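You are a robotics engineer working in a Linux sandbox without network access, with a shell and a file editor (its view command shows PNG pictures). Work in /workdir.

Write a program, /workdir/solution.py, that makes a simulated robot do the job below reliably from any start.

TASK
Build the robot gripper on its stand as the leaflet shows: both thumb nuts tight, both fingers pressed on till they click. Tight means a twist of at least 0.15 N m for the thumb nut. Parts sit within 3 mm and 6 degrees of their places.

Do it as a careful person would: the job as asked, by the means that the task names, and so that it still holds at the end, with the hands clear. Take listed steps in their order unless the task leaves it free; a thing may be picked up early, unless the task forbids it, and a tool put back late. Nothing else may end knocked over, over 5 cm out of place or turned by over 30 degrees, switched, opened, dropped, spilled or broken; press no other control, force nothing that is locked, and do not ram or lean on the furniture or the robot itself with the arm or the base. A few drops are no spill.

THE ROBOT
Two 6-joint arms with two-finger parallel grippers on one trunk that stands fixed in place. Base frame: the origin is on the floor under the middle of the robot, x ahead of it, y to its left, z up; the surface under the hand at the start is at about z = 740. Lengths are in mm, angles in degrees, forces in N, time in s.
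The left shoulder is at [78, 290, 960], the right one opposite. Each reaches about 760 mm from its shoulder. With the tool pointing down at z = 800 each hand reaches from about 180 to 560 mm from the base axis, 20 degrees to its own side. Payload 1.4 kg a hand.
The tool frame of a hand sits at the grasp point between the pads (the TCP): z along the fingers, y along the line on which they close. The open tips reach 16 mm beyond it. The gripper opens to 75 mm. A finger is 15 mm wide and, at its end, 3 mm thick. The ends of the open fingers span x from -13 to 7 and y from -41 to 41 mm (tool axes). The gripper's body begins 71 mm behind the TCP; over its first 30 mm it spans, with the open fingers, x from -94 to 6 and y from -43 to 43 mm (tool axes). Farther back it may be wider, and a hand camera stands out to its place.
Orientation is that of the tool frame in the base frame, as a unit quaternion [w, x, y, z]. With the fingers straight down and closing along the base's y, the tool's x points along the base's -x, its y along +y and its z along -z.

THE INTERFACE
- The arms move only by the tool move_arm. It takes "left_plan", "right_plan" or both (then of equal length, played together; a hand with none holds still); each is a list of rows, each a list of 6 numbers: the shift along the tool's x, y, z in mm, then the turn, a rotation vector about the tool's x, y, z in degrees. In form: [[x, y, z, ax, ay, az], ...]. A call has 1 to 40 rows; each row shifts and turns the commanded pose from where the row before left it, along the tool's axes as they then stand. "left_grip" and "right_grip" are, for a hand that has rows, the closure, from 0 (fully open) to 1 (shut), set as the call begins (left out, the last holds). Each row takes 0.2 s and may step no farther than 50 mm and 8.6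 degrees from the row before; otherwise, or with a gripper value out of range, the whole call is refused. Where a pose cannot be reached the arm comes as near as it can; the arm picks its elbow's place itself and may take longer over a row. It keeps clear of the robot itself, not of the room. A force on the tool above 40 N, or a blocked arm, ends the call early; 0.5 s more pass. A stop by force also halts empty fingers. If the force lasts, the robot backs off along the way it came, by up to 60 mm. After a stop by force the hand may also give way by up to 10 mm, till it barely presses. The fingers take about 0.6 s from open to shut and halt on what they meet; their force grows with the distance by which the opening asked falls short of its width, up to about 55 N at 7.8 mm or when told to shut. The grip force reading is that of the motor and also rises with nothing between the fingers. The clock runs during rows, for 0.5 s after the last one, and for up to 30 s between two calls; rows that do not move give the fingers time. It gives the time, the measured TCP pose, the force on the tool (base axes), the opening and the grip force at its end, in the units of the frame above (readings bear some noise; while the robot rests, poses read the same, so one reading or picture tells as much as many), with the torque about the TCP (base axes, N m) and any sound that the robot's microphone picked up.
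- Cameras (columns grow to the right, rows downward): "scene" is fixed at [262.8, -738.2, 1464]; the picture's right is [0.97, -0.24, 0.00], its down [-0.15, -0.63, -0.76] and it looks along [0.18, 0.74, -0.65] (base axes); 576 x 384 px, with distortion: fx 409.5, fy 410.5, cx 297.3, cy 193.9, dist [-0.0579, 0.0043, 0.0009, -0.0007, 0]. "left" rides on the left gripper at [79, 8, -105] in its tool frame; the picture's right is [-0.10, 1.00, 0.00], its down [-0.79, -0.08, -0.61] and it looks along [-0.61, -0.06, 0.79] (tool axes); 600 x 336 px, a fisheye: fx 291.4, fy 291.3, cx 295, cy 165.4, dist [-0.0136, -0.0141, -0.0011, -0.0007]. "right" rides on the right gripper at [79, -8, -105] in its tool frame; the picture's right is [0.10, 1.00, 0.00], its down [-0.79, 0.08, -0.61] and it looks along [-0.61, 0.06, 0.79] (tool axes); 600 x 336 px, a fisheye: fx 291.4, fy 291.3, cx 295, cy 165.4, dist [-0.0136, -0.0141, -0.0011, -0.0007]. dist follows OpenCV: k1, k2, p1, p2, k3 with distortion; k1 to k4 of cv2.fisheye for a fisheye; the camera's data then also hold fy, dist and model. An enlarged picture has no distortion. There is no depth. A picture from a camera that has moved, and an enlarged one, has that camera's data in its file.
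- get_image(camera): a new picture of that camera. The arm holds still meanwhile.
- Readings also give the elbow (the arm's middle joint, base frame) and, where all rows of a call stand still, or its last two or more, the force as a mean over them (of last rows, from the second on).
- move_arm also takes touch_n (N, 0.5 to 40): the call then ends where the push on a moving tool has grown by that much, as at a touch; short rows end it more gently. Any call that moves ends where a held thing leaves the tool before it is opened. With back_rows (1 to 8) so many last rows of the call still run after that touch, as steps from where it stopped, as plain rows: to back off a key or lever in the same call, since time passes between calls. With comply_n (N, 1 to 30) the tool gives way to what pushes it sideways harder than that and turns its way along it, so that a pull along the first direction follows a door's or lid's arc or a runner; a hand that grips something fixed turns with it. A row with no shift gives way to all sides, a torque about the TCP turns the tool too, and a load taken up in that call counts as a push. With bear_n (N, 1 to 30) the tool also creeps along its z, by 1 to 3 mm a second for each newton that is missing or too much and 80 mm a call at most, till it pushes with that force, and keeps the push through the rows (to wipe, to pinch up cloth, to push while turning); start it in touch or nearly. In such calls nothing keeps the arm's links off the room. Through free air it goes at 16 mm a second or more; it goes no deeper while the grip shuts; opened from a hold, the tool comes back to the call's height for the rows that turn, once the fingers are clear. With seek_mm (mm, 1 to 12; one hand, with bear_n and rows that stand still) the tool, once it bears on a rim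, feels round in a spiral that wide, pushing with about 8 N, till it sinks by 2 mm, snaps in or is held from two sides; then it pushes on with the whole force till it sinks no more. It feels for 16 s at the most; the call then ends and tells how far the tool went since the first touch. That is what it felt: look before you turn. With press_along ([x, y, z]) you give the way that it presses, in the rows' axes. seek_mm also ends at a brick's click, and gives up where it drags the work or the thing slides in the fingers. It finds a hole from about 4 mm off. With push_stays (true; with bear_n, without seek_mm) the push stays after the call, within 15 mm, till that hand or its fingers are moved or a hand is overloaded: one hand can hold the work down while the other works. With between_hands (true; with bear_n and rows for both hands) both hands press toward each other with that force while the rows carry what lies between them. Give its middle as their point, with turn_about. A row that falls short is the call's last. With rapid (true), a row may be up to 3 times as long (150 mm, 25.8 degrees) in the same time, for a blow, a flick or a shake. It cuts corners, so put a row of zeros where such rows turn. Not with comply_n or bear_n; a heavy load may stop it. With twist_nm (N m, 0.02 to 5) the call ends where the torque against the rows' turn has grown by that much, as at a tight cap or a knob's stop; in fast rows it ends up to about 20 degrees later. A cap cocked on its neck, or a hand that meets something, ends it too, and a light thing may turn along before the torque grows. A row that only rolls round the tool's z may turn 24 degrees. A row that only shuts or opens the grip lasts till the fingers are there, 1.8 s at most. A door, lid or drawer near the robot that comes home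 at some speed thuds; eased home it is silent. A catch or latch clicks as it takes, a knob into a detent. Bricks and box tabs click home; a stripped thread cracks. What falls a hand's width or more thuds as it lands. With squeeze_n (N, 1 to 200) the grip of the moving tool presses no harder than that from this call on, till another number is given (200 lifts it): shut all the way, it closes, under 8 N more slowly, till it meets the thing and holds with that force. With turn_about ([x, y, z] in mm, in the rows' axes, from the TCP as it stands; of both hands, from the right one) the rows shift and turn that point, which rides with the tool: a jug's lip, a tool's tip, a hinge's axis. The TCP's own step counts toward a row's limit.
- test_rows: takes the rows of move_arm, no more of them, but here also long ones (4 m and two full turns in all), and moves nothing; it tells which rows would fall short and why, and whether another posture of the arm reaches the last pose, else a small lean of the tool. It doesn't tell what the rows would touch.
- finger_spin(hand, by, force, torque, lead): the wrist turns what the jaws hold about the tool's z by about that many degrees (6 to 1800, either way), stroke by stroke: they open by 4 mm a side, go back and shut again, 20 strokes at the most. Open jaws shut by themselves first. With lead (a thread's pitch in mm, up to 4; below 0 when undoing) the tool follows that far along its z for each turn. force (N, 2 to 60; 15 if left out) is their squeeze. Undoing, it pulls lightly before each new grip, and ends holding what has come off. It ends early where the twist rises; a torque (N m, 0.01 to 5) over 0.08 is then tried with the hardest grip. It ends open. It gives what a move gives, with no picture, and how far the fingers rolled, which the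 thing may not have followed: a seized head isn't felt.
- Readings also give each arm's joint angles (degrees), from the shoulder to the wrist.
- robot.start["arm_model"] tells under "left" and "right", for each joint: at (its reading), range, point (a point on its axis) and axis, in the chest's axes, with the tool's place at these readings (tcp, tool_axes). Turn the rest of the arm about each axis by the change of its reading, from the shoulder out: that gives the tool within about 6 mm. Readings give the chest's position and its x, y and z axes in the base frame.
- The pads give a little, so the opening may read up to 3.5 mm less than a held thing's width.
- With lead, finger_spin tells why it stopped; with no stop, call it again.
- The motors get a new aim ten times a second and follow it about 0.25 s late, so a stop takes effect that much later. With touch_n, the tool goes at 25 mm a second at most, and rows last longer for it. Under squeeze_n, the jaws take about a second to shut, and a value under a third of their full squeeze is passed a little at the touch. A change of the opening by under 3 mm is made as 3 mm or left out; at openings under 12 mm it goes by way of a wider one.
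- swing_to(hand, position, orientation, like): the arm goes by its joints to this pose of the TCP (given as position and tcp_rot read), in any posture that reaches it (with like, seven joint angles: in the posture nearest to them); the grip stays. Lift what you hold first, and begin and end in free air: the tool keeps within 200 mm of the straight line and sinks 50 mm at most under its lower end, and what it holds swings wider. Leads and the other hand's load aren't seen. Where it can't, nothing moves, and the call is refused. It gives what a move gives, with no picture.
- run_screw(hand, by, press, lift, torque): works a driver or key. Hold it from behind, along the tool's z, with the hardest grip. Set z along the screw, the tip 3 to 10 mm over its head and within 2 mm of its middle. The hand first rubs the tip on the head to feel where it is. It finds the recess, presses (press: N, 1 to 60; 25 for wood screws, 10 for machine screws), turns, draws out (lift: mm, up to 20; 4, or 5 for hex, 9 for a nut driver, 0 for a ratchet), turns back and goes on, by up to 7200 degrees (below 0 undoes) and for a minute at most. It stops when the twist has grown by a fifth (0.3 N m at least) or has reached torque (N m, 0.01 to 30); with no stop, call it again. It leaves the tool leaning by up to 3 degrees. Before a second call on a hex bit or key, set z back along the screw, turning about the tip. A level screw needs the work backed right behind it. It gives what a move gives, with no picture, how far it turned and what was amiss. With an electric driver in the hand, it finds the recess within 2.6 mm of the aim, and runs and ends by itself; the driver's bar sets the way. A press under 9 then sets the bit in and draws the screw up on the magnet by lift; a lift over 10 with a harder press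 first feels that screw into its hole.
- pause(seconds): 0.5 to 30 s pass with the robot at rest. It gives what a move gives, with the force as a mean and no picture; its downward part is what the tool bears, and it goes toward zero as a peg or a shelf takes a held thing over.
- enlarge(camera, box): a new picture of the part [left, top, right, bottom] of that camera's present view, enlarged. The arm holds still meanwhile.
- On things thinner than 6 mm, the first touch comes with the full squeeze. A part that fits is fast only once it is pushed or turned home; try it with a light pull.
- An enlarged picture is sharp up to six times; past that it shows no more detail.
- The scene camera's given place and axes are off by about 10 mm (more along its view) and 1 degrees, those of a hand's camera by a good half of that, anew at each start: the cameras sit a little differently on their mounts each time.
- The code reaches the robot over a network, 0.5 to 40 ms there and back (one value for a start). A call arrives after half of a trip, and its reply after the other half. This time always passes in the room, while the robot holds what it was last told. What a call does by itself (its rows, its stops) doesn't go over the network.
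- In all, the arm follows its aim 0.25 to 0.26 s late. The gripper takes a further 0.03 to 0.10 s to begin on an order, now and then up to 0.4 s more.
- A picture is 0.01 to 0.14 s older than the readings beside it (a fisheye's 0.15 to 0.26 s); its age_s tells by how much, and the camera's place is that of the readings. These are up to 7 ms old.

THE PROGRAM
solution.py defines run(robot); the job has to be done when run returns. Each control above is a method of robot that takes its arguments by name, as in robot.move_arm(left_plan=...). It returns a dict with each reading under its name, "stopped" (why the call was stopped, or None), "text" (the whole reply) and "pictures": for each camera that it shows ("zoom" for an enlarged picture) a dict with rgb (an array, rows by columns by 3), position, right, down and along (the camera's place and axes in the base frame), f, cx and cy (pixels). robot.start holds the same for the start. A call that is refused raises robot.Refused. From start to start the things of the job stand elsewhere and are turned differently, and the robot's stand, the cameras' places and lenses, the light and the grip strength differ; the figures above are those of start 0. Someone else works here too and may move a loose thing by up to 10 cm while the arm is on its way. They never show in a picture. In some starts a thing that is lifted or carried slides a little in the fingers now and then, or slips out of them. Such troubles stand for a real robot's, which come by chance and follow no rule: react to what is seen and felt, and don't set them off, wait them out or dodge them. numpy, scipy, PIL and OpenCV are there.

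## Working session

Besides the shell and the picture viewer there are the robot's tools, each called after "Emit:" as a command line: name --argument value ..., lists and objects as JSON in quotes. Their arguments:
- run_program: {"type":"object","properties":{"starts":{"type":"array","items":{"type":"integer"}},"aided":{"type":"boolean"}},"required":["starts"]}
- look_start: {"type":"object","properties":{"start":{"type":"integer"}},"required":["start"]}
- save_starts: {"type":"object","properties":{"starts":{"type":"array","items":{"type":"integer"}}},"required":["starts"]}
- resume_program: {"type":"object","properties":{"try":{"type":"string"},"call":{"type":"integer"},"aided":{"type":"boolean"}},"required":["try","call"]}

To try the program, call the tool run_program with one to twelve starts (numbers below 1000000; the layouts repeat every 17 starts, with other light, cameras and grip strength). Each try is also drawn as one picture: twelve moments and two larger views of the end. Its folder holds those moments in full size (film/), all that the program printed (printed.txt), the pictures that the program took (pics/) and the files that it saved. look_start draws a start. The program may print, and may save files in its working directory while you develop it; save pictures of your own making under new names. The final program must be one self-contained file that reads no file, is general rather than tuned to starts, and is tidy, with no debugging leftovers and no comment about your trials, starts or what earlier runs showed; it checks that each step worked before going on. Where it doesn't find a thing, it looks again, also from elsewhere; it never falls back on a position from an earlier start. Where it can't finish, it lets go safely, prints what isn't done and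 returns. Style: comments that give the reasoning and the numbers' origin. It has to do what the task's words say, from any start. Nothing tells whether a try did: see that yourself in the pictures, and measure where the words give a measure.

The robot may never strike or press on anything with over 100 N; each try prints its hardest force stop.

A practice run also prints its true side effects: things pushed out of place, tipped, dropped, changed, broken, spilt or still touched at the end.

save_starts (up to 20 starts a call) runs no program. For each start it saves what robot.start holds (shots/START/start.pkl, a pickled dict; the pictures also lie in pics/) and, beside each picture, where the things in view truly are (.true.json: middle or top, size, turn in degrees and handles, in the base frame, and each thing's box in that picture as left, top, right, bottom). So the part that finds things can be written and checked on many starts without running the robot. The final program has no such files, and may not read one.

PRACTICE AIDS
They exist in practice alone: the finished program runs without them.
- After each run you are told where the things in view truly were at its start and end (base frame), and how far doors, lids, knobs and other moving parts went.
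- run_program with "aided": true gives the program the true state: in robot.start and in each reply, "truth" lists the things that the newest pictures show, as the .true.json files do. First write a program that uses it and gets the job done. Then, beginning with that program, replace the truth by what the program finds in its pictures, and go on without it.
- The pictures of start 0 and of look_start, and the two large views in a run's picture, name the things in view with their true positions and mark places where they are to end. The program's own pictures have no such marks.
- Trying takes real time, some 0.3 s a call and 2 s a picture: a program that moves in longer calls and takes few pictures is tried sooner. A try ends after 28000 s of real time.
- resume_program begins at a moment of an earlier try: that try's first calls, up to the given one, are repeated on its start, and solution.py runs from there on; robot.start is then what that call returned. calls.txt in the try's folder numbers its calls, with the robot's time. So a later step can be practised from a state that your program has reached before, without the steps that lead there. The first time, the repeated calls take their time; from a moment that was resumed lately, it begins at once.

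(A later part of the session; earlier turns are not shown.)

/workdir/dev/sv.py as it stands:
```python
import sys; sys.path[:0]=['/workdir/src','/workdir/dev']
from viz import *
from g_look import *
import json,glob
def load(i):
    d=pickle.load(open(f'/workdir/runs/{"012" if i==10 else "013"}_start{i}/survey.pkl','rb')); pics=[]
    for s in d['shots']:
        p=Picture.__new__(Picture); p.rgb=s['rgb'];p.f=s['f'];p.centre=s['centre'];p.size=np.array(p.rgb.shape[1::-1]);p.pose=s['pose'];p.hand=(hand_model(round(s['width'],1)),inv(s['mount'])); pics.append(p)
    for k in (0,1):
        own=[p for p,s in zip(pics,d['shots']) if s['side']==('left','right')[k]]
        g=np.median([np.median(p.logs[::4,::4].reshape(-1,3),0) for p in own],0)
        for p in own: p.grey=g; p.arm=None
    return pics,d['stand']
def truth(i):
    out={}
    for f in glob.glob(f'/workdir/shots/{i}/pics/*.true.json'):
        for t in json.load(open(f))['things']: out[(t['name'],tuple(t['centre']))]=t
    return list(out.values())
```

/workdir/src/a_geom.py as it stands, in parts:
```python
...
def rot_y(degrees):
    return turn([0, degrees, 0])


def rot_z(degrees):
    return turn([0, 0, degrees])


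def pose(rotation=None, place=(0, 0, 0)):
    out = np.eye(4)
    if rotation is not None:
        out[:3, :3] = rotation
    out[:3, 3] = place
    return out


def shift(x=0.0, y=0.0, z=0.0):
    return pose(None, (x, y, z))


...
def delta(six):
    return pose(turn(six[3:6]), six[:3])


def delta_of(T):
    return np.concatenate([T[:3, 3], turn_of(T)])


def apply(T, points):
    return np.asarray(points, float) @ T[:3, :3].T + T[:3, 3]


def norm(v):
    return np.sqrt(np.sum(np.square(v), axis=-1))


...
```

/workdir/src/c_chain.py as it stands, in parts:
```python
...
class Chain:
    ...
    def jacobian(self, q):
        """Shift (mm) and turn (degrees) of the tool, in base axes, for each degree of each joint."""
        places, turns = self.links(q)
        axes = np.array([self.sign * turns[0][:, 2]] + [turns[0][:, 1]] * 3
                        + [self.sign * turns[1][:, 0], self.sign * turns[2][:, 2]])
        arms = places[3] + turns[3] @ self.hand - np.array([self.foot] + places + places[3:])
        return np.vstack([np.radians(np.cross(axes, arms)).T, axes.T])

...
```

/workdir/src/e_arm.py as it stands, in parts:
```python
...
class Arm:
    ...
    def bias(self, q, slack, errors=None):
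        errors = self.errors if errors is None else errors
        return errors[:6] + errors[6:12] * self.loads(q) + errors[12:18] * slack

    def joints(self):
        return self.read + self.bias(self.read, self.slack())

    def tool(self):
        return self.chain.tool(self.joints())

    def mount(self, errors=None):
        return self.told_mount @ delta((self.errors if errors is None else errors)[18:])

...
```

```bash
cd /workdir; cat > dev/calan6.py <<'E'
from sv import *
class R: pass
OBS=pickle.load(open('tmp/obs.pkl','rb'))
DD={}
for i in range(9):
    d=pickle.load(open(f'runs/013_start{i}/survey.pkl','rb')); d.pop('shots'); DD[i]=d
SD=np.array([[.4,.3,.4,2.5,1.5,2.2],[.01,.15,.25,.3,.6,.01],[.03]*6,[4,4,9,.5,.5,.5]]).ravel()
MU=np.array([[0,0,0,0,0,0],[0,.4,.65,1.1,1.1,0],[-.17,-.05,0,-.03,-.11,-.11],[0]*6]).ravel()
def solve(i,extra,emu,scale,useparts=True):
    d=DD[i]; r=R(); r.start=d['start']; arms=[Arm(r,s) for s in ('left','right')]
    n=24+len(extra); nom=[(a.chain.upper,a.chain.fore,a.chain.neck,a.chain.hand.copy()) for a in arms]
    Js=[a.chain.jacobian(a.chain.joints(pose(rot_y(180),a.chain.foot*[1,1,0]+[330,0,900])))[:3] for a in arms]
    def res(v,parts=False):
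        out=[v[:-3]]; st=pose(rot_z(-90+v[-1]),(d['stand'][0,3]+50*v[-3],d['stand'][1,3]+50*v[-2],740)); P=[];S=[]
        for k,a in enumerate(arms):
            e=MU+SD*v[k*n:k*n+24]; x=emu+extra*v[k*n+24:k*n+n]; m=a.mount(e)
            B=shift(*a.chain.foot)@delta(np.r_[x[:3]-Js[k]@e[:6],x[3:5],0])@shift(*-a.chain.foot)
            c=a.chain; c.upper,c.fore,c.neck,c.hand=nom[k][0]+x[5],nom[k][1]+x[6],nom[k][2]+x[7],nom[k][3]+x[8:11]
            cam=lambda q,s:B@a.chain.tool(q+a.bias(q,s,e))@m
            own=[s for s in d['sight'] if s[0]==a.side]; C=cam(np.array([s[1] for s in own]),np.array([s[2] for s in own]))
            S+=[s[4]@delta_of(inv(c@pose(s[3][:3,:3],s[3][:3,3]*scale))@st)/1.6 for s,c in zip(own,C)]
            out+=[s[2]@delta_of(inv(m@s[1])) for s in d['jaws'] if s[0]==a.side]
            own=[o for o in OBS[i] if o[0]==a.side]; C=cam(np.array([s[1] for s in own]),np.array([s[2] for s in own]))
            for o,c in zip(own,C): w=apply(inv(c),o[4]); P.append((w-o[3]*norm(w))[:2]/1.0)
        if parts: return np.concatenate(S).std().round(2),np.median(norm(np.array(P))).round(2),st
        return np.concatenate(out+S+P*useparts)
    v=least_squares(res,np.zeros(2*n+3),max_nfev=4).x
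    f=least_squares(res,v,loss='soft_l1',f_scale=2.,max_nfev=12); v=f.x
    s=res(v,True)
    return f.cost,s[0],s[1],[np.r_[MU+SD*v[k*n:k*n+24],emu+extra*v[k*n+24:k*n+n]] for k in (0,1)]
def trial(name,extra,emu=np.zeros(11),scale=1,useparts=True):
    o=[solve(i,np.array(extra)+1e-3,np.array(emu),scale,useparts) for i in range(9)]
    print(name,*[np.array([x[k] for x in o]).round(1) for k in range(3)],sep='\n   ')
    X=np.array([e for x in o for e in x[3]]); j=list(range(6))+[7,8,9,10]+list(range(24,35))
    print('   mean',X.mean(0)[j]); print('   sd  ',X.std(0)[j],flush=True)
if __name__=='__main__':
    if sys.argv[1]=='a':
        trial('shift',[5,5,5]+[0]*8); trial('shift tilt',[5,5,5,.7,.7]+[0]*6); trial('shift len',[5,5,5,0,0]+[2]*6)
    else:
        trial('shift scale',[5,5,5]+[0]*8,scale=1.005); trial('all',[5,5,5,.7,.7]+[2]*6); trial('all scale',[5,5,5,.7,.7]+[2]*6,scale=1.005)
E
python dev/calan6.py a > tmp/a.txt & python dev/calan6.py b > tmp/b.txt; wait; cat tmp/a.txt tmp/b.txt | sed 's/np.float64//g'
```

```text
shift
   [112.2 204.5  75.6 136.8 174.2 132.4  82.5  82.8  97.3]
   [1.4 1.1 1.  1.5 1.2 1.9 1.  1.1 1.3]
   [1.4 1.4 1.4 1.8 1.4 1.4 0.8 1.2 1.8]
   mean [-0.22 -0.36 -0.38 -0.53 -0.15  0.16  0.39  0.54  1.24  1.15  4.38 -0.3   3.14 -0.   -0.   -0.   -0.   -0.   -0.    0.   -0.  ]
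   sd   [0.41 0.18 0.26 2.64 1.31 2.08 0.09 0.13 0.17 0.63 1.26 2.05 0.71 0.   0.   0.   0.   0.   0.   0.   0.  ]
shift tilt
   [ 35.3 180.1  31.5  64.6 121.1  94.6  48.8  41.1  45.8]
   [0.6 0.9 0.6 0.8 0.7 1.6 0.7 0.6 0.8]
   [0.6 1.  0.8 1.1 0.8 0.8 1.  0.8 0.8]
   mean [-0.07 -0.01 -0.4  -0.49 -0.32  0.47  0.41  0.57  1.22  1.86  2.71 -0.49 -0.19  0.03 -0.79 -0.    0.   -0.   -0.    0.   -0.  ]
   sd   [0.39 0.13 0.21 2.65 1.35 2.08 0.09 0.1  0.14 0.44 0.98 1.35 1.38 0.23 0.24 0.   0.   0.   0.   0.   0.  ]
shift len
   [ 97.  181.   70.2 114.8 154.2 111.1  64.9  67.7  77.3]
   [1.3 0.9 1.  1.3 1.1 1.7 0.9 1.  1.1]
   [1.2 1.1 1.5 1.2 1.1 0.9 0.9 0.9 1.2]
   mean [-0.2  -0.27 -0.47 -0.41 -0.12  0.13  0.36  0.44  1.14  0.83  5.35 -0.35  0.58 -0.   -0.   -0.68 -1.32 -0.42 -0.42  0.24 -2.31]
   sd   [0.4  0.14 0.26 2.61 1.32 2.04 0.09 0.13 0.12 0.39 1.29 1.47 1.19 0.   0.   0.86 0.85 0.83 0.75 1.   1.2 ]
shift scale
   [120.8 201.3  80.2 139.4 174.6 126.9  85.1  88.4 107.6]
   [1.5 1.1 1.  1.5 1.2 1.8 1.1 1.1 1.3]
   [1.3 1.4 1.2 1.8 1.5 1.4 0.8 1.2 1.4]
   mean [-0.21 -0.28 -0.35 -0.64 -0.16  0.16  0.36  0.56  1.3   1.35  4.11 -0.12  3.99 -0.   -0.    0.   -0.   -0.    0.    0.   -0.  ]
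   sd   [0.42 0.17 0.24 2.63 1.32 2.08 0.09 0.12 0.19 0.68 1.28 2.48 0.72 0.   0.   0.   0.   0.   0.   0.   0.  ]
all
   [ 26.2 158.1  27.8  44.4 103.8  79.1  36.5  31.1  29.7]
   [0.5 0.7 0.5 0.6 0.5 1.5 0.5 0.5 0.6]
   [0.6 1.  0.7 1.  0.6 0.8 1.  0.7 0.5]
   mean [-0.08 -0.05 -0.36 -0.46 -0.31  0.43  0.4   0.52  1.12  1.4   2.86 -0.5  -1.22  0.02 -0.77 -0.46 -0.39  0.41 -0.54  0.2  -2.02]
   sd   [0.38 0.13 0.2  2.66 1.35 2.03 0.07 0.07 0.11 0.2  1.04 1.17 1.32 0.23 0.22 0.79 0.42 0.71 0.72 0.91 0.91]
all scale
   [ 28.6 157.2  28.5  45.9 106.   78.4  35.8  33.7  31.9]
   [0.5 0.7 0.5 0.6 0.5 1.5 0.5 0.6 0.6]
   [0.6 0.7 0.7 0.9 0.5 0.7 0.6 0.7 0.6]
   mean [-0.07 -0.02 -0.34 -0.46 -0.3   0.43  0.41  0.51  1.11  1.45  2.2  -0.45 -0.96  0.03 -0.8   0.19  0.05  0.67  0.12  0.19 -2.68]
   sd   [0.38 0.14 0.2  2.65 1.36 2.03 0.07 0.07 0.12 0.18 1.07 1.4  1.43 0.21 0.22 0.76 0.41 0.78 0.72 0.91 0.86]
```

```bash
cd /workdir; cat > dev/calan7.py <<'E'
import calan6
from calan6 import *
SD[:]=np.array([[.45,.2,.25,2.7,1.5,2.2],[.01,.1,.15,.2,.4,.01],[.03]*6,[4,4,9,.45,.45,.45]]).ravel()
MU[:]=np.array([[0,0,-.36,0,0,0],[0,.4,.52,1.12,1.4,0],[-.17,-.05,0,-.03,-.11,-.11],[0]*6]).ravel()
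emu=np.array([2.8,-.5,-1.2,0,-.78,0,0,0,-.5,0,-2.0]); extra=np.array([1.5,1.5,1.5,.25,.25,.5,.5,.5,.7,.7,.7])
if sys.argv[1]=='a':
  for it in range(3):
    o=[solve(i,extra,emu,1) for i in range(9)]; X=np.array([e for x in o for e in x[3]])
    m=X.mean(0); free=np.r_[1,2,7:11,12:18]; MU[free]+=1.5*(m[free]-MU[free]); emu+=1.5*(m[24:]-emu)
    print(np.array([x[0] for x in o]).round(),MU[:18],emu,'\n sd',X.std(0),flush=True)
  trial('noparts',extra,emu,1,False)
else:
  trial('noparts',extra,emu,1,False)
  trial('noparts fixed len',extra*([1]*5+[0]*6),emu,1,False)
  for d in DD.values(): d['sight']=[s for side in ('left','right') for s in [x for x in d['sight'] if x[0]==side][:5]]
  trial('5 views',extra*([1]*5+[0]*6),emu,1,False)
  for d in DD.values(): d['sight']=[s for side in ('left','right') for s in [x for x in d['sight'] if x[0]==side][:3]]
  trial('3 views',extra*([1]*5+[0]*6),emu,1,False)
E
python dev/calan7.py a > tmp/a.txt & python dev/calan7.py b > tmp/b.txt; wait; cat tmp/a.txt;  grep -v "mean\|sd" tmp/b.txt
```

```text
[ 28. 160.  29.  52. 107.  84.  38.  32.  31.] [ 0.   -0.03 -0.5   0.    0.    0.    0.    0.43  0.5   1.1   1.6   0.   -0.18 -0.04 -0.02 -0.04 -0.12 -0.11] [ 2.65 -0.43 -2.18  0.03 -0.83 -0.26 -0.28  0.15 -0.6   0.23 -2.  ] 
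 sd [0.38 0.09 0.14 2.65 1.35 2.04 0.   0.06 0.06 0.08 0.18 0.   0.02 0.01 0.01 0.01 0.01 0.01 3.14 2.96 8.14 0.41 0.33 0.31 0.67 0.96 0.63 0.18 0.16 0.27 0.12 0.12 0.55
 0.68 0.36]
[ 26. 157.  28.  48. 106.  81.  36.  30.  30.] [ 0.    0.01 -0.5   0.    0.    0.    0.    0.43  0.49  1.12  1.74  0.   -0.19 -0.04 -0.02 -0.05 -0.12 -0.11] [ 2.77 -0.45 -2.17  0.01 -0.86 -0.26 -0.37  0.12 -0.61  0.2  -2.19] 
 sd [0.38 0.08 0.13 2.65 1.35 2.03 0.   0.06 0.06 0.08 0.18 0.   0.01 0.01 0.01 0.01 0.01 0.01 3.14 2.96 8.15 0.41 0.33 0.31 0.66 0.91 0.61 0.16 0.16 0.26 0.12 0.13 0.56
 0.69 0.35]
[ 26. 157.  29.  48. 105.  81.  35.  29.  30.] [ 0.    0.03 -0.51  0.    0.    0.    0.    0.42  0.49  1.13  1.84  0.   -0.19 -0.05 -0.02 -0.05 -0.12 -0.12] [ 2.77 -0.43 -2.37  0.02 -0.86 -0.3  -0.44  0.14 -0.6   0.2  -2.21] 
 sd [0.38 0.09 0.13 2.65 1.35 2.03 0.   0.06 0.06 0.08 0.17 0.   0.01 0.01 0.01 0.01 0.01 0.01 3.14 2.97 8.14 0.41 0.33 0.31 0.66 0.9  0.61 0.16 0.15 0.26 0.11 0.13 0.56
 0.69 0.34]
noparts
   [22.2 34.5 21.2 36.5 99.6 75.3 26.8 23.9 23.3]
   [0.5 0.7 0.5 0.6 0.5 1.5 0.5 0.5 0.6]
   [0.9 1.6 1.7 2.4 1.3 1.9 1.  1.1 1.2]
   mean [-0.09  0.05 -0.48 -0.31 -0.3   0.41  0.42  0.49  1.12  1.88  2.77 -0.43 -2.51  0.01 -0.87 -0.33 -0.47  0.16 -0.59  0.21 -2.21]
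   sd   [0.31 0.09 0.11 2.65 1.36 2.03 0.05 0.08 0.09 0.17 0.38 0.27 0.57 0.15 0.14 0.2  0.12 0.13 0.55 0.7  0.35]
noparts
   [24.3 37.9 21.7 39.8 99.8 78.2 28.7 25.3 24.7]
   [0.5 0.7 0.5 0.6 0.5 1.5 0.6 0.6 0.6]
   [0.8 1.5 1.7 2.6 1.8 2.3 1.2 1.3 1.1]
noparts fixed len
   [ 26.9  45.9  26.1  50.1 104.5  84.4  34.8  29.3  31.1]
   [0.6 0.8 0.6 0.8 0.6 1.6 0.6 0.6 0.7]
   [0.9 1.5 1.5 2.2 2.  2.2 1.2 1.3 1. ]
5 views
   [13.5 33.3 18.5 40.4 95.9 31.7 20.9 19.7 16.5]
   [0.4 0.8 0.5 1.  0.6 0.8 0.6 0.6 0.6]
   [1.2 1.6 1.6 2.1 1.4 2.2 1.5 1.5 0.9]
3 views
   [10.  21.2 10.6 16.  85.8 18.1 13.5  9.4  9. ]
   [0.4 0.7 0.4 0.5 0.3 0.5 0.4 0.4 0.4]
   [1.2 1.9 1.5 1.8 1.6 1.7 1.2 1.5 1.1]
```

```bash
cd /workdir; ls; wc -l src/*.py; cat src/a_geom.py src/b_fit.py
```

```text
dev
pics
runs
shots
solution.py
src
start0
tmp
  267 src/a_geom.py
  203 src/b_fit.py
   92 src/c_chain.py
  166 src/d_shapes.py
  205 src/e_arm.py
  203 src/f_space.py
  188 src/g_look.py
  195 src/h_find.py
 1519 total
import cv2
import numpy as np
from scipy.spatial import ConvexHull
from scipy.spatial.transform import Rotation

cv2.setNumThreads(1)


# ----------------------------------------------------------------------------------------------
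# Poses: 4 x 4 matrices, in mm. Small changes are six numbers: a shift (mm) and a turn (degrees).
# ----------------------------------------------------------------------------------------------

def turn(vector):
    """Rotation matrix of a rotation vector in degrees."""
    return cv2.Rodrigues(np.radians(np.asarray(vector, float)))[0]


def turn_of(matrix):
    """Rotation vector in degrees of a rotation matrix."""
    m = matrix
    v = np.array([m[2, 1] - m[1, 2], m[0, 2] - m[2, 0], m[1, 0] - m[0, 1]]) / 2
    sin, cos = np.sqrt(v @ v), (m[0, 0] + m[1, 1] + m[2, 2] - 1) / 2
    if cos < -0.9:
        return Rotation.from_matrix(m[:3, :3]).as_rotvec(degrees=True)
    return np.degrees(v * (np.arctan2(sin, cos) / sin if sin > 1e-9 else 1.0))


def rot_x(degrees):
    return turn([degrees, 0, 0])


def rot_y(degrees):
    return turn([0, degrees, 0])


def rot_z(degrees):
    return turn([0, 0, degrees])


def pose(rotation=None, place=(0, 0, 0)):
    out = np.eye(4)
    if rotation is not None:
        out[:3, :3] = rotation
    out[:3, 3] = place
    return out


def shift(x=0.0, y=0.0, z=0.0):
    return pose(None, (x, y, z))


def inv(T):
    return pose(T[:3, :3].T, -T[:3, :3].T @ T[:3, 3])


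def delta(six):
    return pose(turn(six[3:6]), six[:3])


def delta_of(T):
    return np.concatenate([T[:3, 3], turn_of(T)])


def apply(T, points):
    return np.asarray(points, float) @ T[:3, :3].T + T[:3, 3]


def norm(v):
    return np.sqrt(np.sum(np.square(v), axis=-1))


def unit(v):
    return v / np.maximum(norm(v), 1e-12)[..., None]


def wrap(degrees, period=360.0):
    return (degrees + period / 2) % period - period / 2


def heading(T):
    """Direction of a frame's x axis in the ground plane, in degrees."""
    return np.degrees(np.arctan2(T[1, 0], T[0, 0]))


def lean(T):
    """Angle of a frame's z axis from the upright, in degrees."""
    return np.degrees(np.arccos(np.clip(T[2, 2], -1, 1)))


# ----------------------------------------------------------------------------------------------
# Solid models: unions of convex pieces, less convex holes.
# ----------------------------------------------------------------------------------------------

EDGE_STEP = 0.7  # mm between the points that stand for an edge


class Hull:
    """A convex piece given by its corners."""

    def __init__(self, corners, tint=None, drawn=True):
        self.corners, self.tint, self.drawn = np.array(corners, float), tint, drawn
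        self.hull = ConvexHull(self.corners)
        planes = self.hull.equations
        self.planes = planes[np.unique(planes.round(5), axis=0, return_index=True)[1]]

    def depth(self, points):
        """How far points lie outside (below 0: inside)."""
        return (points @ self.planes[:, :3].T + self.planes[:, 3]).max(-1)

    def span(self, eye, rays):
        """Where the lines eye + t * ray enter and leave the piece."""
        slope = self.planes[:, :3] @ rays.T
        slope[np.abs(slope) < 1e-12] = 1e-12
        t = -(self.planes[:, :3] @ eye + self.planes[:, 3])[:, None] / slope
        return np.where(slope < 0, t, -1e9).max(0), np.where(slope > 0, t, 1e9).min(0)

    def edges(self):
        hull = self.hull
        for i, face in enumerate(hull.simplices):
            for k, j in enumerate(hull.neighbors[i]):
                if j > i and hull.equations[i, :3] @ hull.equations[j, :3] < 0.98:
                    a, b = self.corners[np.delete(face, k)]
                    n = max(1, int(norm(b - a) / EDGE_STEP))
                    yield a + np.outer((np.arange(n) + 0.5) / n, b - a), np.tile(unit(b - a), (n, 1))

    def outline(self, eye):
        return []

    def skin(self, step):
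        for a, b, c in self.corners[self.hull.simplices]:
            n = int(max(norm(b - a), norm(c - a), norm(c - b)) / step) + 1
            i, j = np.array([(i, j) for i in range(n + 1) for j in range(n + 1 - i)]).T[:, :, None] / n
            yield a + i * (b - a) + j * (c - a)


class Rod:
    """An upright cylinder, or a cone's stump where a top radius is given."""

    def __init__(self, x, y, radius, z0, z1, tint=None, top=None, drawn=True):
        self.xy, self.z0, self.z1, self.tint, self.drawn = np.array([x, y], float), z0, z1, tint, drawn
        self.r0, self.r1 = radius, radius if top is None else top
        self.corners = np.vstack([self.ring(self.r0, z0, 12)[0], self.ring(self.r1, z1, 12)[0]])

    def ring(self, radius, z, n):
        a = np.arange(n) * 2 * np.pi / n
        return (np.c_[self.xy + radius * np.c_[np.cos(a), np.sin(a)], np.full(n, z)],
                np.c_[-np.sin(a), np.cos(a), np.zeros(n)])

    def radius(self, z):
        return self.r0 + (self.r1 - self.r0) * (z - self.z0) / (self.z1 - self.z0)

    def depth(self, points):
        z = points[..., 2]
        return np.maximum(norm(points[..., :2] - self.xy) - self.radius(z), np.maximum(self.z0 - z, z - self.z1))

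    def span(self, eye, rays):
        e, flat = eye[:2] - self.xy, rays[:, :2]
        a = np.maximum((flat * flat).sum(1), 1e-12)
        mid = -(flat @ e) / a
        square = mid * mid - (e @ e - min(self.r0, self.r1) ** 2) / a
        half = np.where(square > 0, np.sqrt(np.abs(square)), -1.0)
        dz = np.where(np.abs(rays[:, 2]) < 1e-12, 1e-12, rays[:, 2])
        ta, tb = (self.z0 - eye[2]) / dz, (self.z1 - eye[2]) / dz
        return np.maximum(mid - half, np.minimum(ta, tb)), np.minimum(mid + half, np.maximum(ta, tb))

    def edges(self):
        for radius, z in ((self.r0, self.z0), (self.r1, self.z1)):
            yield self.ring(radius, z, 4 * max(3, int(np.pi * radius / EDGE_STEP / 2)))

    def outline(self, eye):
        """The two lines along which the line of sight grazes the side."""
        e = eye[:2] - self.xy
        far = norm(e)
        if far <= self.r0 or self.r0 != self.r1:
            return []
        n = max(1, int((self.z1 - self.z0) / EDGE_STEP))
        z = self.z0 + (np.arange(n) + 0.5) * (self.z1 - self.z0) / n
        angles = np.arctan2(e[1], e[0]) + np.array([-1, 1]) * np.arccos(self.r0 / far)
        return [(np.c_[np.tile(self.xy + self.r0 * np.array([np.cos(a), np.sin(a)]), (n, 1)), z],
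                 np.tile([0.0, 0.0, 1.0], (n, 1))) for a in angles]

    def skin(self, step):
        for z in np.linspace(self.z0, self.z1, int((self.z1 - self.z0) / step) + 2):
            for radius in np.arange(self.radius(z), 0, -step)[:None if z in (self.z0, self.z1) else 1]:
                yield self.ring(radius, z, int(2 * np.pi * radius / step) + 3)[0]


def block(x, y, z, tint=None, taper=0.0, drawn=True):
    """A box over the three ranges (one number: plus and minus that); taper draws its top face in."""
    (x0, x1), (y0, y1) = [(-r, r) if np.isscalar(r) else r for r in (x, y)]
    return Hull([(a, b, h) for h, d in ((z[0], 0.0), (z[1], taper))
                 for a in (x0 + d, x1 - d) for b in (y0 + d, y1 - d)], tint, drawn)


class Model:
    """The shape of a thing, with the creases and outlines that a picture would show."""

    def __init__(self, pieces, holes=()):
        self.pieces, self.holes = list(pieces), list(holes)
        self.corners = np.vstack([p.corners for p in self.pieces])
        self.low, self.high = self.corners.min(0), self.corners.max(0)
        self.middle = (self.low + self.high) / 2
        self.radius = norm(self.corners - self.middle).max()
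        self.cuts = [[h for h in self.holes if (h.corners.min(0) < p.corners.max(0)).all()
                      and (h.corners.max(0) > p.corners.min(0)).all()] for p in self.pieces]
        self._creases = self._skin = None

    def depth(self, points):
        return np.min([piece.depth(points) for piece in self.pieces], 0)

    def skin(self):
        """Points all over the surface, no more than about 3 mm apart."""
        if self._skin is None:
            points = np.vstack([p for piece in self.pieces for p in piece.skin(2.0)])
            points = points[self.depth(points) > -0.5]
            for hole in self.holes:
                points = points[hole.depth(points) > 0.01]
            outward = np.argsort(-norm(points - self.middle))
            self._skin = points[outward][np.unique(np.floor(points[outward] / 2.5), axis=0, return_index=True)[1]]
        return self._skin

    def piece_at(self, points):
        """Index of the piece that holds each point, or -1."""
        index = np.full(points.shape[:-1], -1)
        for i, piece in enumerate(self.pieces):
            index[piece.depth(points) < 0] = i
        for hole in self.holes:
            index[hole.depth(points) < 0] = -1
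        return index

    def creases(self):
        """Points and directions of the pieces' edges, less those buried or lying in a plain face."""
        if self._creases is None:
            found = [e for p in self.pieces + self.holes if p.drawn for e in p.edges()]
            points, along = (np.vstack(v) for v in zip(*found))
            side = unit(np.cross(along, [0.31, 0.57, 0.76]))
            angle = np.arange(16)[:, None, None] * np.pi / 8 + 0.01
            ring = self.piece_at(points + 0.1 * (np.cos(angle) * side + np.sin(angle) * np.cross(along, side)))
            filled = (ring >= 0).sum(0)
            names = [p.tint for p in self.pieces]
            tint = np.array([names.index(n) for n in names])[ring]
            mixed = np.where(ring >= 0, tint, -1).max(0) != np.where(ring >= 0, tint, 999).min(0)
            keep = (filled > 0) & (filled < 16) & ((filled != 8) | mixed)
            self._creases = points[keep], along[keep]
        return self._creases

    def lines(self, eye):
        found = [self.creases()] + [o for p in self.pieces if p.drawn for o in p.outline(eye)]
        return (np.vstack(v) for v in zip(*found))

    def hit(self, eye, rays):
        """For lines eye + t * ray: t at the first solid met (inf: none), and that piece's index."""
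        first, which = np.full(len(rays), np.inf), np.full(len(rays), -1)
        to = self.middle - eye
        near = np.flatnonzero((rays @ to) ** 2 > (to @ to - self.radius ** 2) * (rays * rays).sum(1))
        if len(near):
            rays, best, index = rays[near], first[near], which[near]
            gaps = {id(h): h.span(eye, rays) for h in self.holes}
            for i, (piece, cuts) in enumerate(zip(self.pieces, self.cuts)):
                enter, leave = piece.span(eye, rays)
                for hole in cuts + cuts[:-1]:
                    a, b = gaps[id(hole)]
                    enter = np.where((a <= enter) & (b > enter), b, enter)
                met = (leave > enter + 1e-4) & (enter < best) & (leave > 0)
                best[met], index[met] = enter[met], i
            first[near], which[near] = best, index
        return first, which
from a_geom import *
from functools import cached_property


# ----------------------------------------------------------------------------------------------
# Pictures, and the fitting of models to their edges.
# ----------------------------------------------------------------------------------------------

# Brightness, strength of colour and hue (degrees) against the table's grey: the ranges that take in
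# about nine tenths of the pixels of each material, in light and in shade.
ANY = (-999, 999)
TINTS = {"orange": (ANY, (0.5, 9), (-20, 12)), "brass": (ANY, (0.6, 9), (12, 30)), "wood": (ANY, (0.3, 1.7), (4, 24)),
         "green": (ANY, (0.3, 9), (28, 140)), "blue": (ANY, (0.4, 9), (155, 205)), "navy": (ANY, (0.4, 9), (155, 205)),
         "black": ((-9, -0.7), (0, 0.9), ANY), "steel": ((-1.6, 9), (0, 0.5), ANY), "slate": ((-1.8, 0), (0, 0.25), ANY),
         "cream": ((-1, 9), (0, 0.35), ANY), "bright": ((-1.2, 9), (0, 0.35), ANY), "white": ((0.25, 9), (0, 0.35), ANY),
         "table": ((-0.75, 0.22), (0, 0.2), ANY)}


class Picture:
    """An enlarged picture, which is a plain pinhole view. Its frame: x right, y down, z along."""

    def __init__(self, data):
        self.rgb = np.asarray(data["rgb"])
        self.f, self.centre = float(data["f"]), np.array([data["cx"], data["cy"]], float)
        self.size = np.array(self.rgb.shape[1::-1])
        self.told = camera_pose(data)
        self.grey = None  # the bare table's colour, as this camera shows it

    def pixels(self, points):
        return self.f * points[..., :2] / np.maximum(points[..., 2:], 1.0) + self.centre

    def rays(self, pixels):
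        flat = (np.asarray(pixels, float) - self.centre) / self.f
        return np.concatenate([flat, np.ones(flat.shape[:-1] + (1,))], -1)

    def holds(self, pixels, margin=3):
        return ((pixels >= margin) & (pixels < self.size - 1 - margin)).all(-1)

    @cached_property
    def slopes(self):
        """Colour gradients, in units of the picture's grain. A logarithm evens out light and shade."""
        image = self.rgb.astype(np.float32)
        image = cv2.GaussianBlur(np.log(image + 0.35 * image.mean() + 4), (0, 0), 0.9)
        dx, dy = cv2.Scharr(image, -1, 1, 0) / 32, cv2.Scharr(image, -1, 0, 1) / 32
        grain = max(float(np.median(np.sqrt((dx * dx + dy * dy).sum(-1)))), 0.004)
        return dx / grain, dy / grain

    @cached_property
    def logs(self):
        """Logarithms of brightness, of red over blue, and of green over both."""
        logs = np.log(cv2.GaussianBlur(self.rgb.astype(np.float32), (0, 0), 1.0) + 6)
        return logs @ np.array([[1, 1, 1], [3, 0, -3], [-1.5, 3, -1.5]], np.float32).T / 3

    @cached_property
    def tints(self):
        """For each tint, the pixels that could have it."""
        light, red, green = np.moveaxis(self.logs - self.grey.astype(np.float32), -1, 0)
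        values = light, np.hypot(red, green), (np.degrees(np.arctan2(green, red)) + 90) % 360 - 90
        return {name: np.all([(v >= low) & (v <= high) for v, (low, high) in zip(values, ranges)], 0)
                for name, ranges in TINTS.items()}


def camera_pose(data):
    axes = np.array([data["right"], data["down"], data["along"]], float).T
    return pose(Rotation.from_matrix(axes).as_matrix(), data["position"])


def sample(image, pixels):
    pixels = pixels.astype(np.float32)
    return cv2.remap(image, pixels[..., 0], pixels[..., 1], cv2.INTER_LINEAR, borderMode=cv2.BORDER_CONSTANT)


def visible_edges(picture, model, T, others=(), spacing=5.0):
    """A model's edge points that the picture shows, about spacing pixels apart, with their normals
    in the picture. T is the model's pose in the camera; others are (model, pose) that may hide it."""
    eye = inv(T)[:3, 3]
    points, along = model.lines(eye)
    seen = apply(T, points)
    pixels = picture.pixels(seen)
    tangent = picture.pixels(seen + EDGE_STEP * along @ T[:3, :3].T) - pixels
    length = norm(tangent)
    marks = np.floor(np.cumsum(np.minimum(length, spacing)) / spacing + 1e-6)
    keep = np.flatnonzero((np.diff(marks, prepend=0) > 0) & picture.holds(pixels) & (seen[:, 2] > 20))
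    reach = 1 - 0.4 / norm(seen[keep])
    clear = model.hit(eye, points[keep] - eye)[0] > reach
    for other, where in others:
        back = inv(where)
        clear &= other.hit(back[:3, 3], seen[keep] @ back[:3, :3].T)[0] > reach
    keep = keep[clear]
    return points[keep], unit(tangent[keep])[:, ::-1] * [1, -1]


def edge_profiles(picture, pixels, normals, reach):
    """Edge strength across each model edge, from -reach to reach pixels."""
    steps = np.arange(-reach - 1, reach + 2)
    tangents = normals[:, ::-1] * [-1, 1]
    line = pixels[:, None] + steps[:, None] * normals[:, None]
    dx, dy = (sum(sample(g, line + s * tangents[:, None]) for s in (-1.7, 0, 1.7)) / 3 for g in picture.slopes)
    nx, ny = (normals[:, i, None, None].astype(np.float32) for i in (0, 1))
    across, slant = norm(dx * nx + dy * ny), norm(dx * ny - dy * nx)
    return across, slant


def edge_marks(picture, pixels, normals, reach):
    """Candidate edges across each model edge: offsets in pixels, and a belief from 0 to 1."""
    across, slant = edge_profiles(picture, pixels, normals, reach)
    before, here, after = across[:, :-2], across[:, 1:-1], across[:, 2:]
    peak = (here > before) & (here >= after)
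    offset = np.arange(-reach, reach + 1) + 0.5 * (after - before) / np.maximum(2 * here - before - after, 1e-6) * peak
    strength = np.maximum(here - 2.2 * slant[:, 1:-1] - 1.0, 0)
    belief = peak * strength / (strength + 3.0)
    best = np.argsort(-belief, 1)[:, :6]
    return np.take_along_axis(offset, best, 1), np.take_along_axis(belief, best, 1)


class Fit:
    """What fit() found: parameters, their covariance, and per term the count of visible edge points
    and the share of them that lie on an edge of the picture."""

    def __init__(self, values, covariance, counts, shares):
        self.values, self.covariance, self.counts, self.shares = values, covariance, counts, shares
        self.spread = np.sqrt(np.diag(covariance))
        self.share = float(np.dot(counts, shares) / max(1, sum(counts)))


def fit(terms, poses, spread, start=None, reaches=(14, 7, 3), spacing=5.0):
    """Fit parameters so that model edges fall on picture edges.

    terms: (picture, model, hiders) each, where hiders(T) lists what may hide the model when it
    stands at T in the camera. poses(values) gives each term's T. spread: how far each parameter is
    expected to lie from zero. Each edge point is drawn to all picture edges within its reach by a
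    weight that narrows step by step, so a wrong neighbour does not hold it."""
    spread = np.asarray(spread, float)
    values = np.zeros(len(spread)) if start is None else np.array(start, float)
    prior = np.diag(spread ** -2.0)
    for reach in reaches:
        now = poses(values)
        nudged = [poses(values + 1e-3 * e) for e in np.eye(len(values))]
        rows, offsets, beliefs, counts = [], [], [], []
        for k, ((picture, model, hiders), T) in enumerate(zip(terms, now)):
            points, normals = visible_edges(picture, model, T, hiders(T) if hiders else (), spacing)
            counts.append(len(points))
            if len(points):
                pixels = picture.pixels(apply(T, points))
                rows.append(np.stack([((picture.pixels(apply(n[k], points)) - pixels) * normals).sum(1)
                                      for n in nudged], 1) / 1e-3)
                offset, belief = edge_marks(picture, pixels, normals, reach)
                offsets.append(offset)
                beliefs.append(belief)
        if not rows:
            return Fit(values, np.diag(spread ** 2), counts, [0.0] * len(terms))
        rows, offsets, beliefs = np.vstack(rows), np.vstack(offsets), np.vstack(beliefs)
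        step = np.zeros(len(values))
        for width in np.repeat(np.geomspace(reach / 2, max(0.7, reach / 6), 4), 3):
            weight = beliefs * np.exp(-0.5 * ((offsets - (rows @ step)[:, None]) / width) ** 2)
            total = weight.sum(1)
            aim = (weight * offsets).sum(1) / np.maximum(total, 1e-9)
            # Neighbouring points err alike, so each counts as a tenth of a measurement.
            trust = 0.1 * total / (total + 0.15) / width ** 2
            information = rows.T @ (rows * trust[:, None]) + prior
            step = np.linalg.solve(information, rows.T @ (trust * aim) - prior @ values)
        values = values + step
    on_edge = np.minimum(1.5 * (beliefs * np.exp(-0.5 * ((offsets - (rows @ step)[:, None]) / 1.2) ** 2)).max(1), 1)
    shares = [float(s.mean()) if len(s) else 0.0 for s in np.split(on_edge, np.cumsum(counts)[:-1])]
    return Fit(values, np.linalg.inv(information), counts, shares)


def best_shift(picture, model, T, reach, others=(), coarse=3):
    """Slide a model's edges over the picture by up to reach pixels; gives its pose at the best
    match and the match from 0 to 1."""
    points, normals = visible_edges(picture, model, T, others, 7.0)
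    if len(points) < 8:
        return T, 0.0
    maps = direction_maps(picture, coarse)
    r = int(reach / coarse) + 1
    padded = np.pad(maps, ((0, 0), (r, r), (r, r)))
    cells = np.minimum((picture.pixels(apply(T, points)) / coarse).astype(int), np.array(maps.shape[:0:-1]) - 1)
    bins = np.round(np.arctan2(normals[:, 1], normals[:, 0]) / np.pi * len(maps)).astype(int) % len(maps)
    total = np.zeros((2 * r + 1, 2 * r + 1), np.float32)
    for (u, v), b in zip(cells, bins):
        total += padded[b, v:v + 2 * r + 1, u:u + 2 * r + 1]
    v, u = np.unravel_index(total.argmax(), total.shape)
    middle = apply(T, model.middle)
    a, b = unit(middle), unit(picture.rays(picture.pixels(middle) + coarse * np.array([u - r, v - r])))
    return pose(turn(np.degrees(np.cross(a, b)))) @ T, float(total.max() / len(points))


def direction_maps(picture, coarse, count=12):
    """For each of count directions, a shrunk map of where the picture has edges that face that way."""
    cache = picture.__dict__.setdefault("_maps", {})
    if coarse not in cache:
        dx, dy = picture.slopes
        xx, yy, xy = (cv2.blur((a * b).sum(-1), (3, 3)) for a, b in ((dx, dx), (dy, dy), (dx, dy)))
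        strength = np.maximum(np.sqrt(np.hypot(xx - yy, 2 * xy)) - 2.0, 0)
        strength /= strength + 3.0
        angle = np.arctan2(2 * xy, xx - yy) / 2
        maps = []
        for k in range(count):
            one = strength * np.maximum(np.cos(2 * (angle - k * np.pi / count)), 0) ** 6
            one = cv2.dilate(one, np.ones((coarse, coarse), np.uint8))[coarse // 2::coarse, coarse // 2::coarse]
            maps.append(cv2.GaussianBlur(one, (0, 0), 0.6))
        cache[coarse] = np.array(maps)
    return cache[coarse]
```

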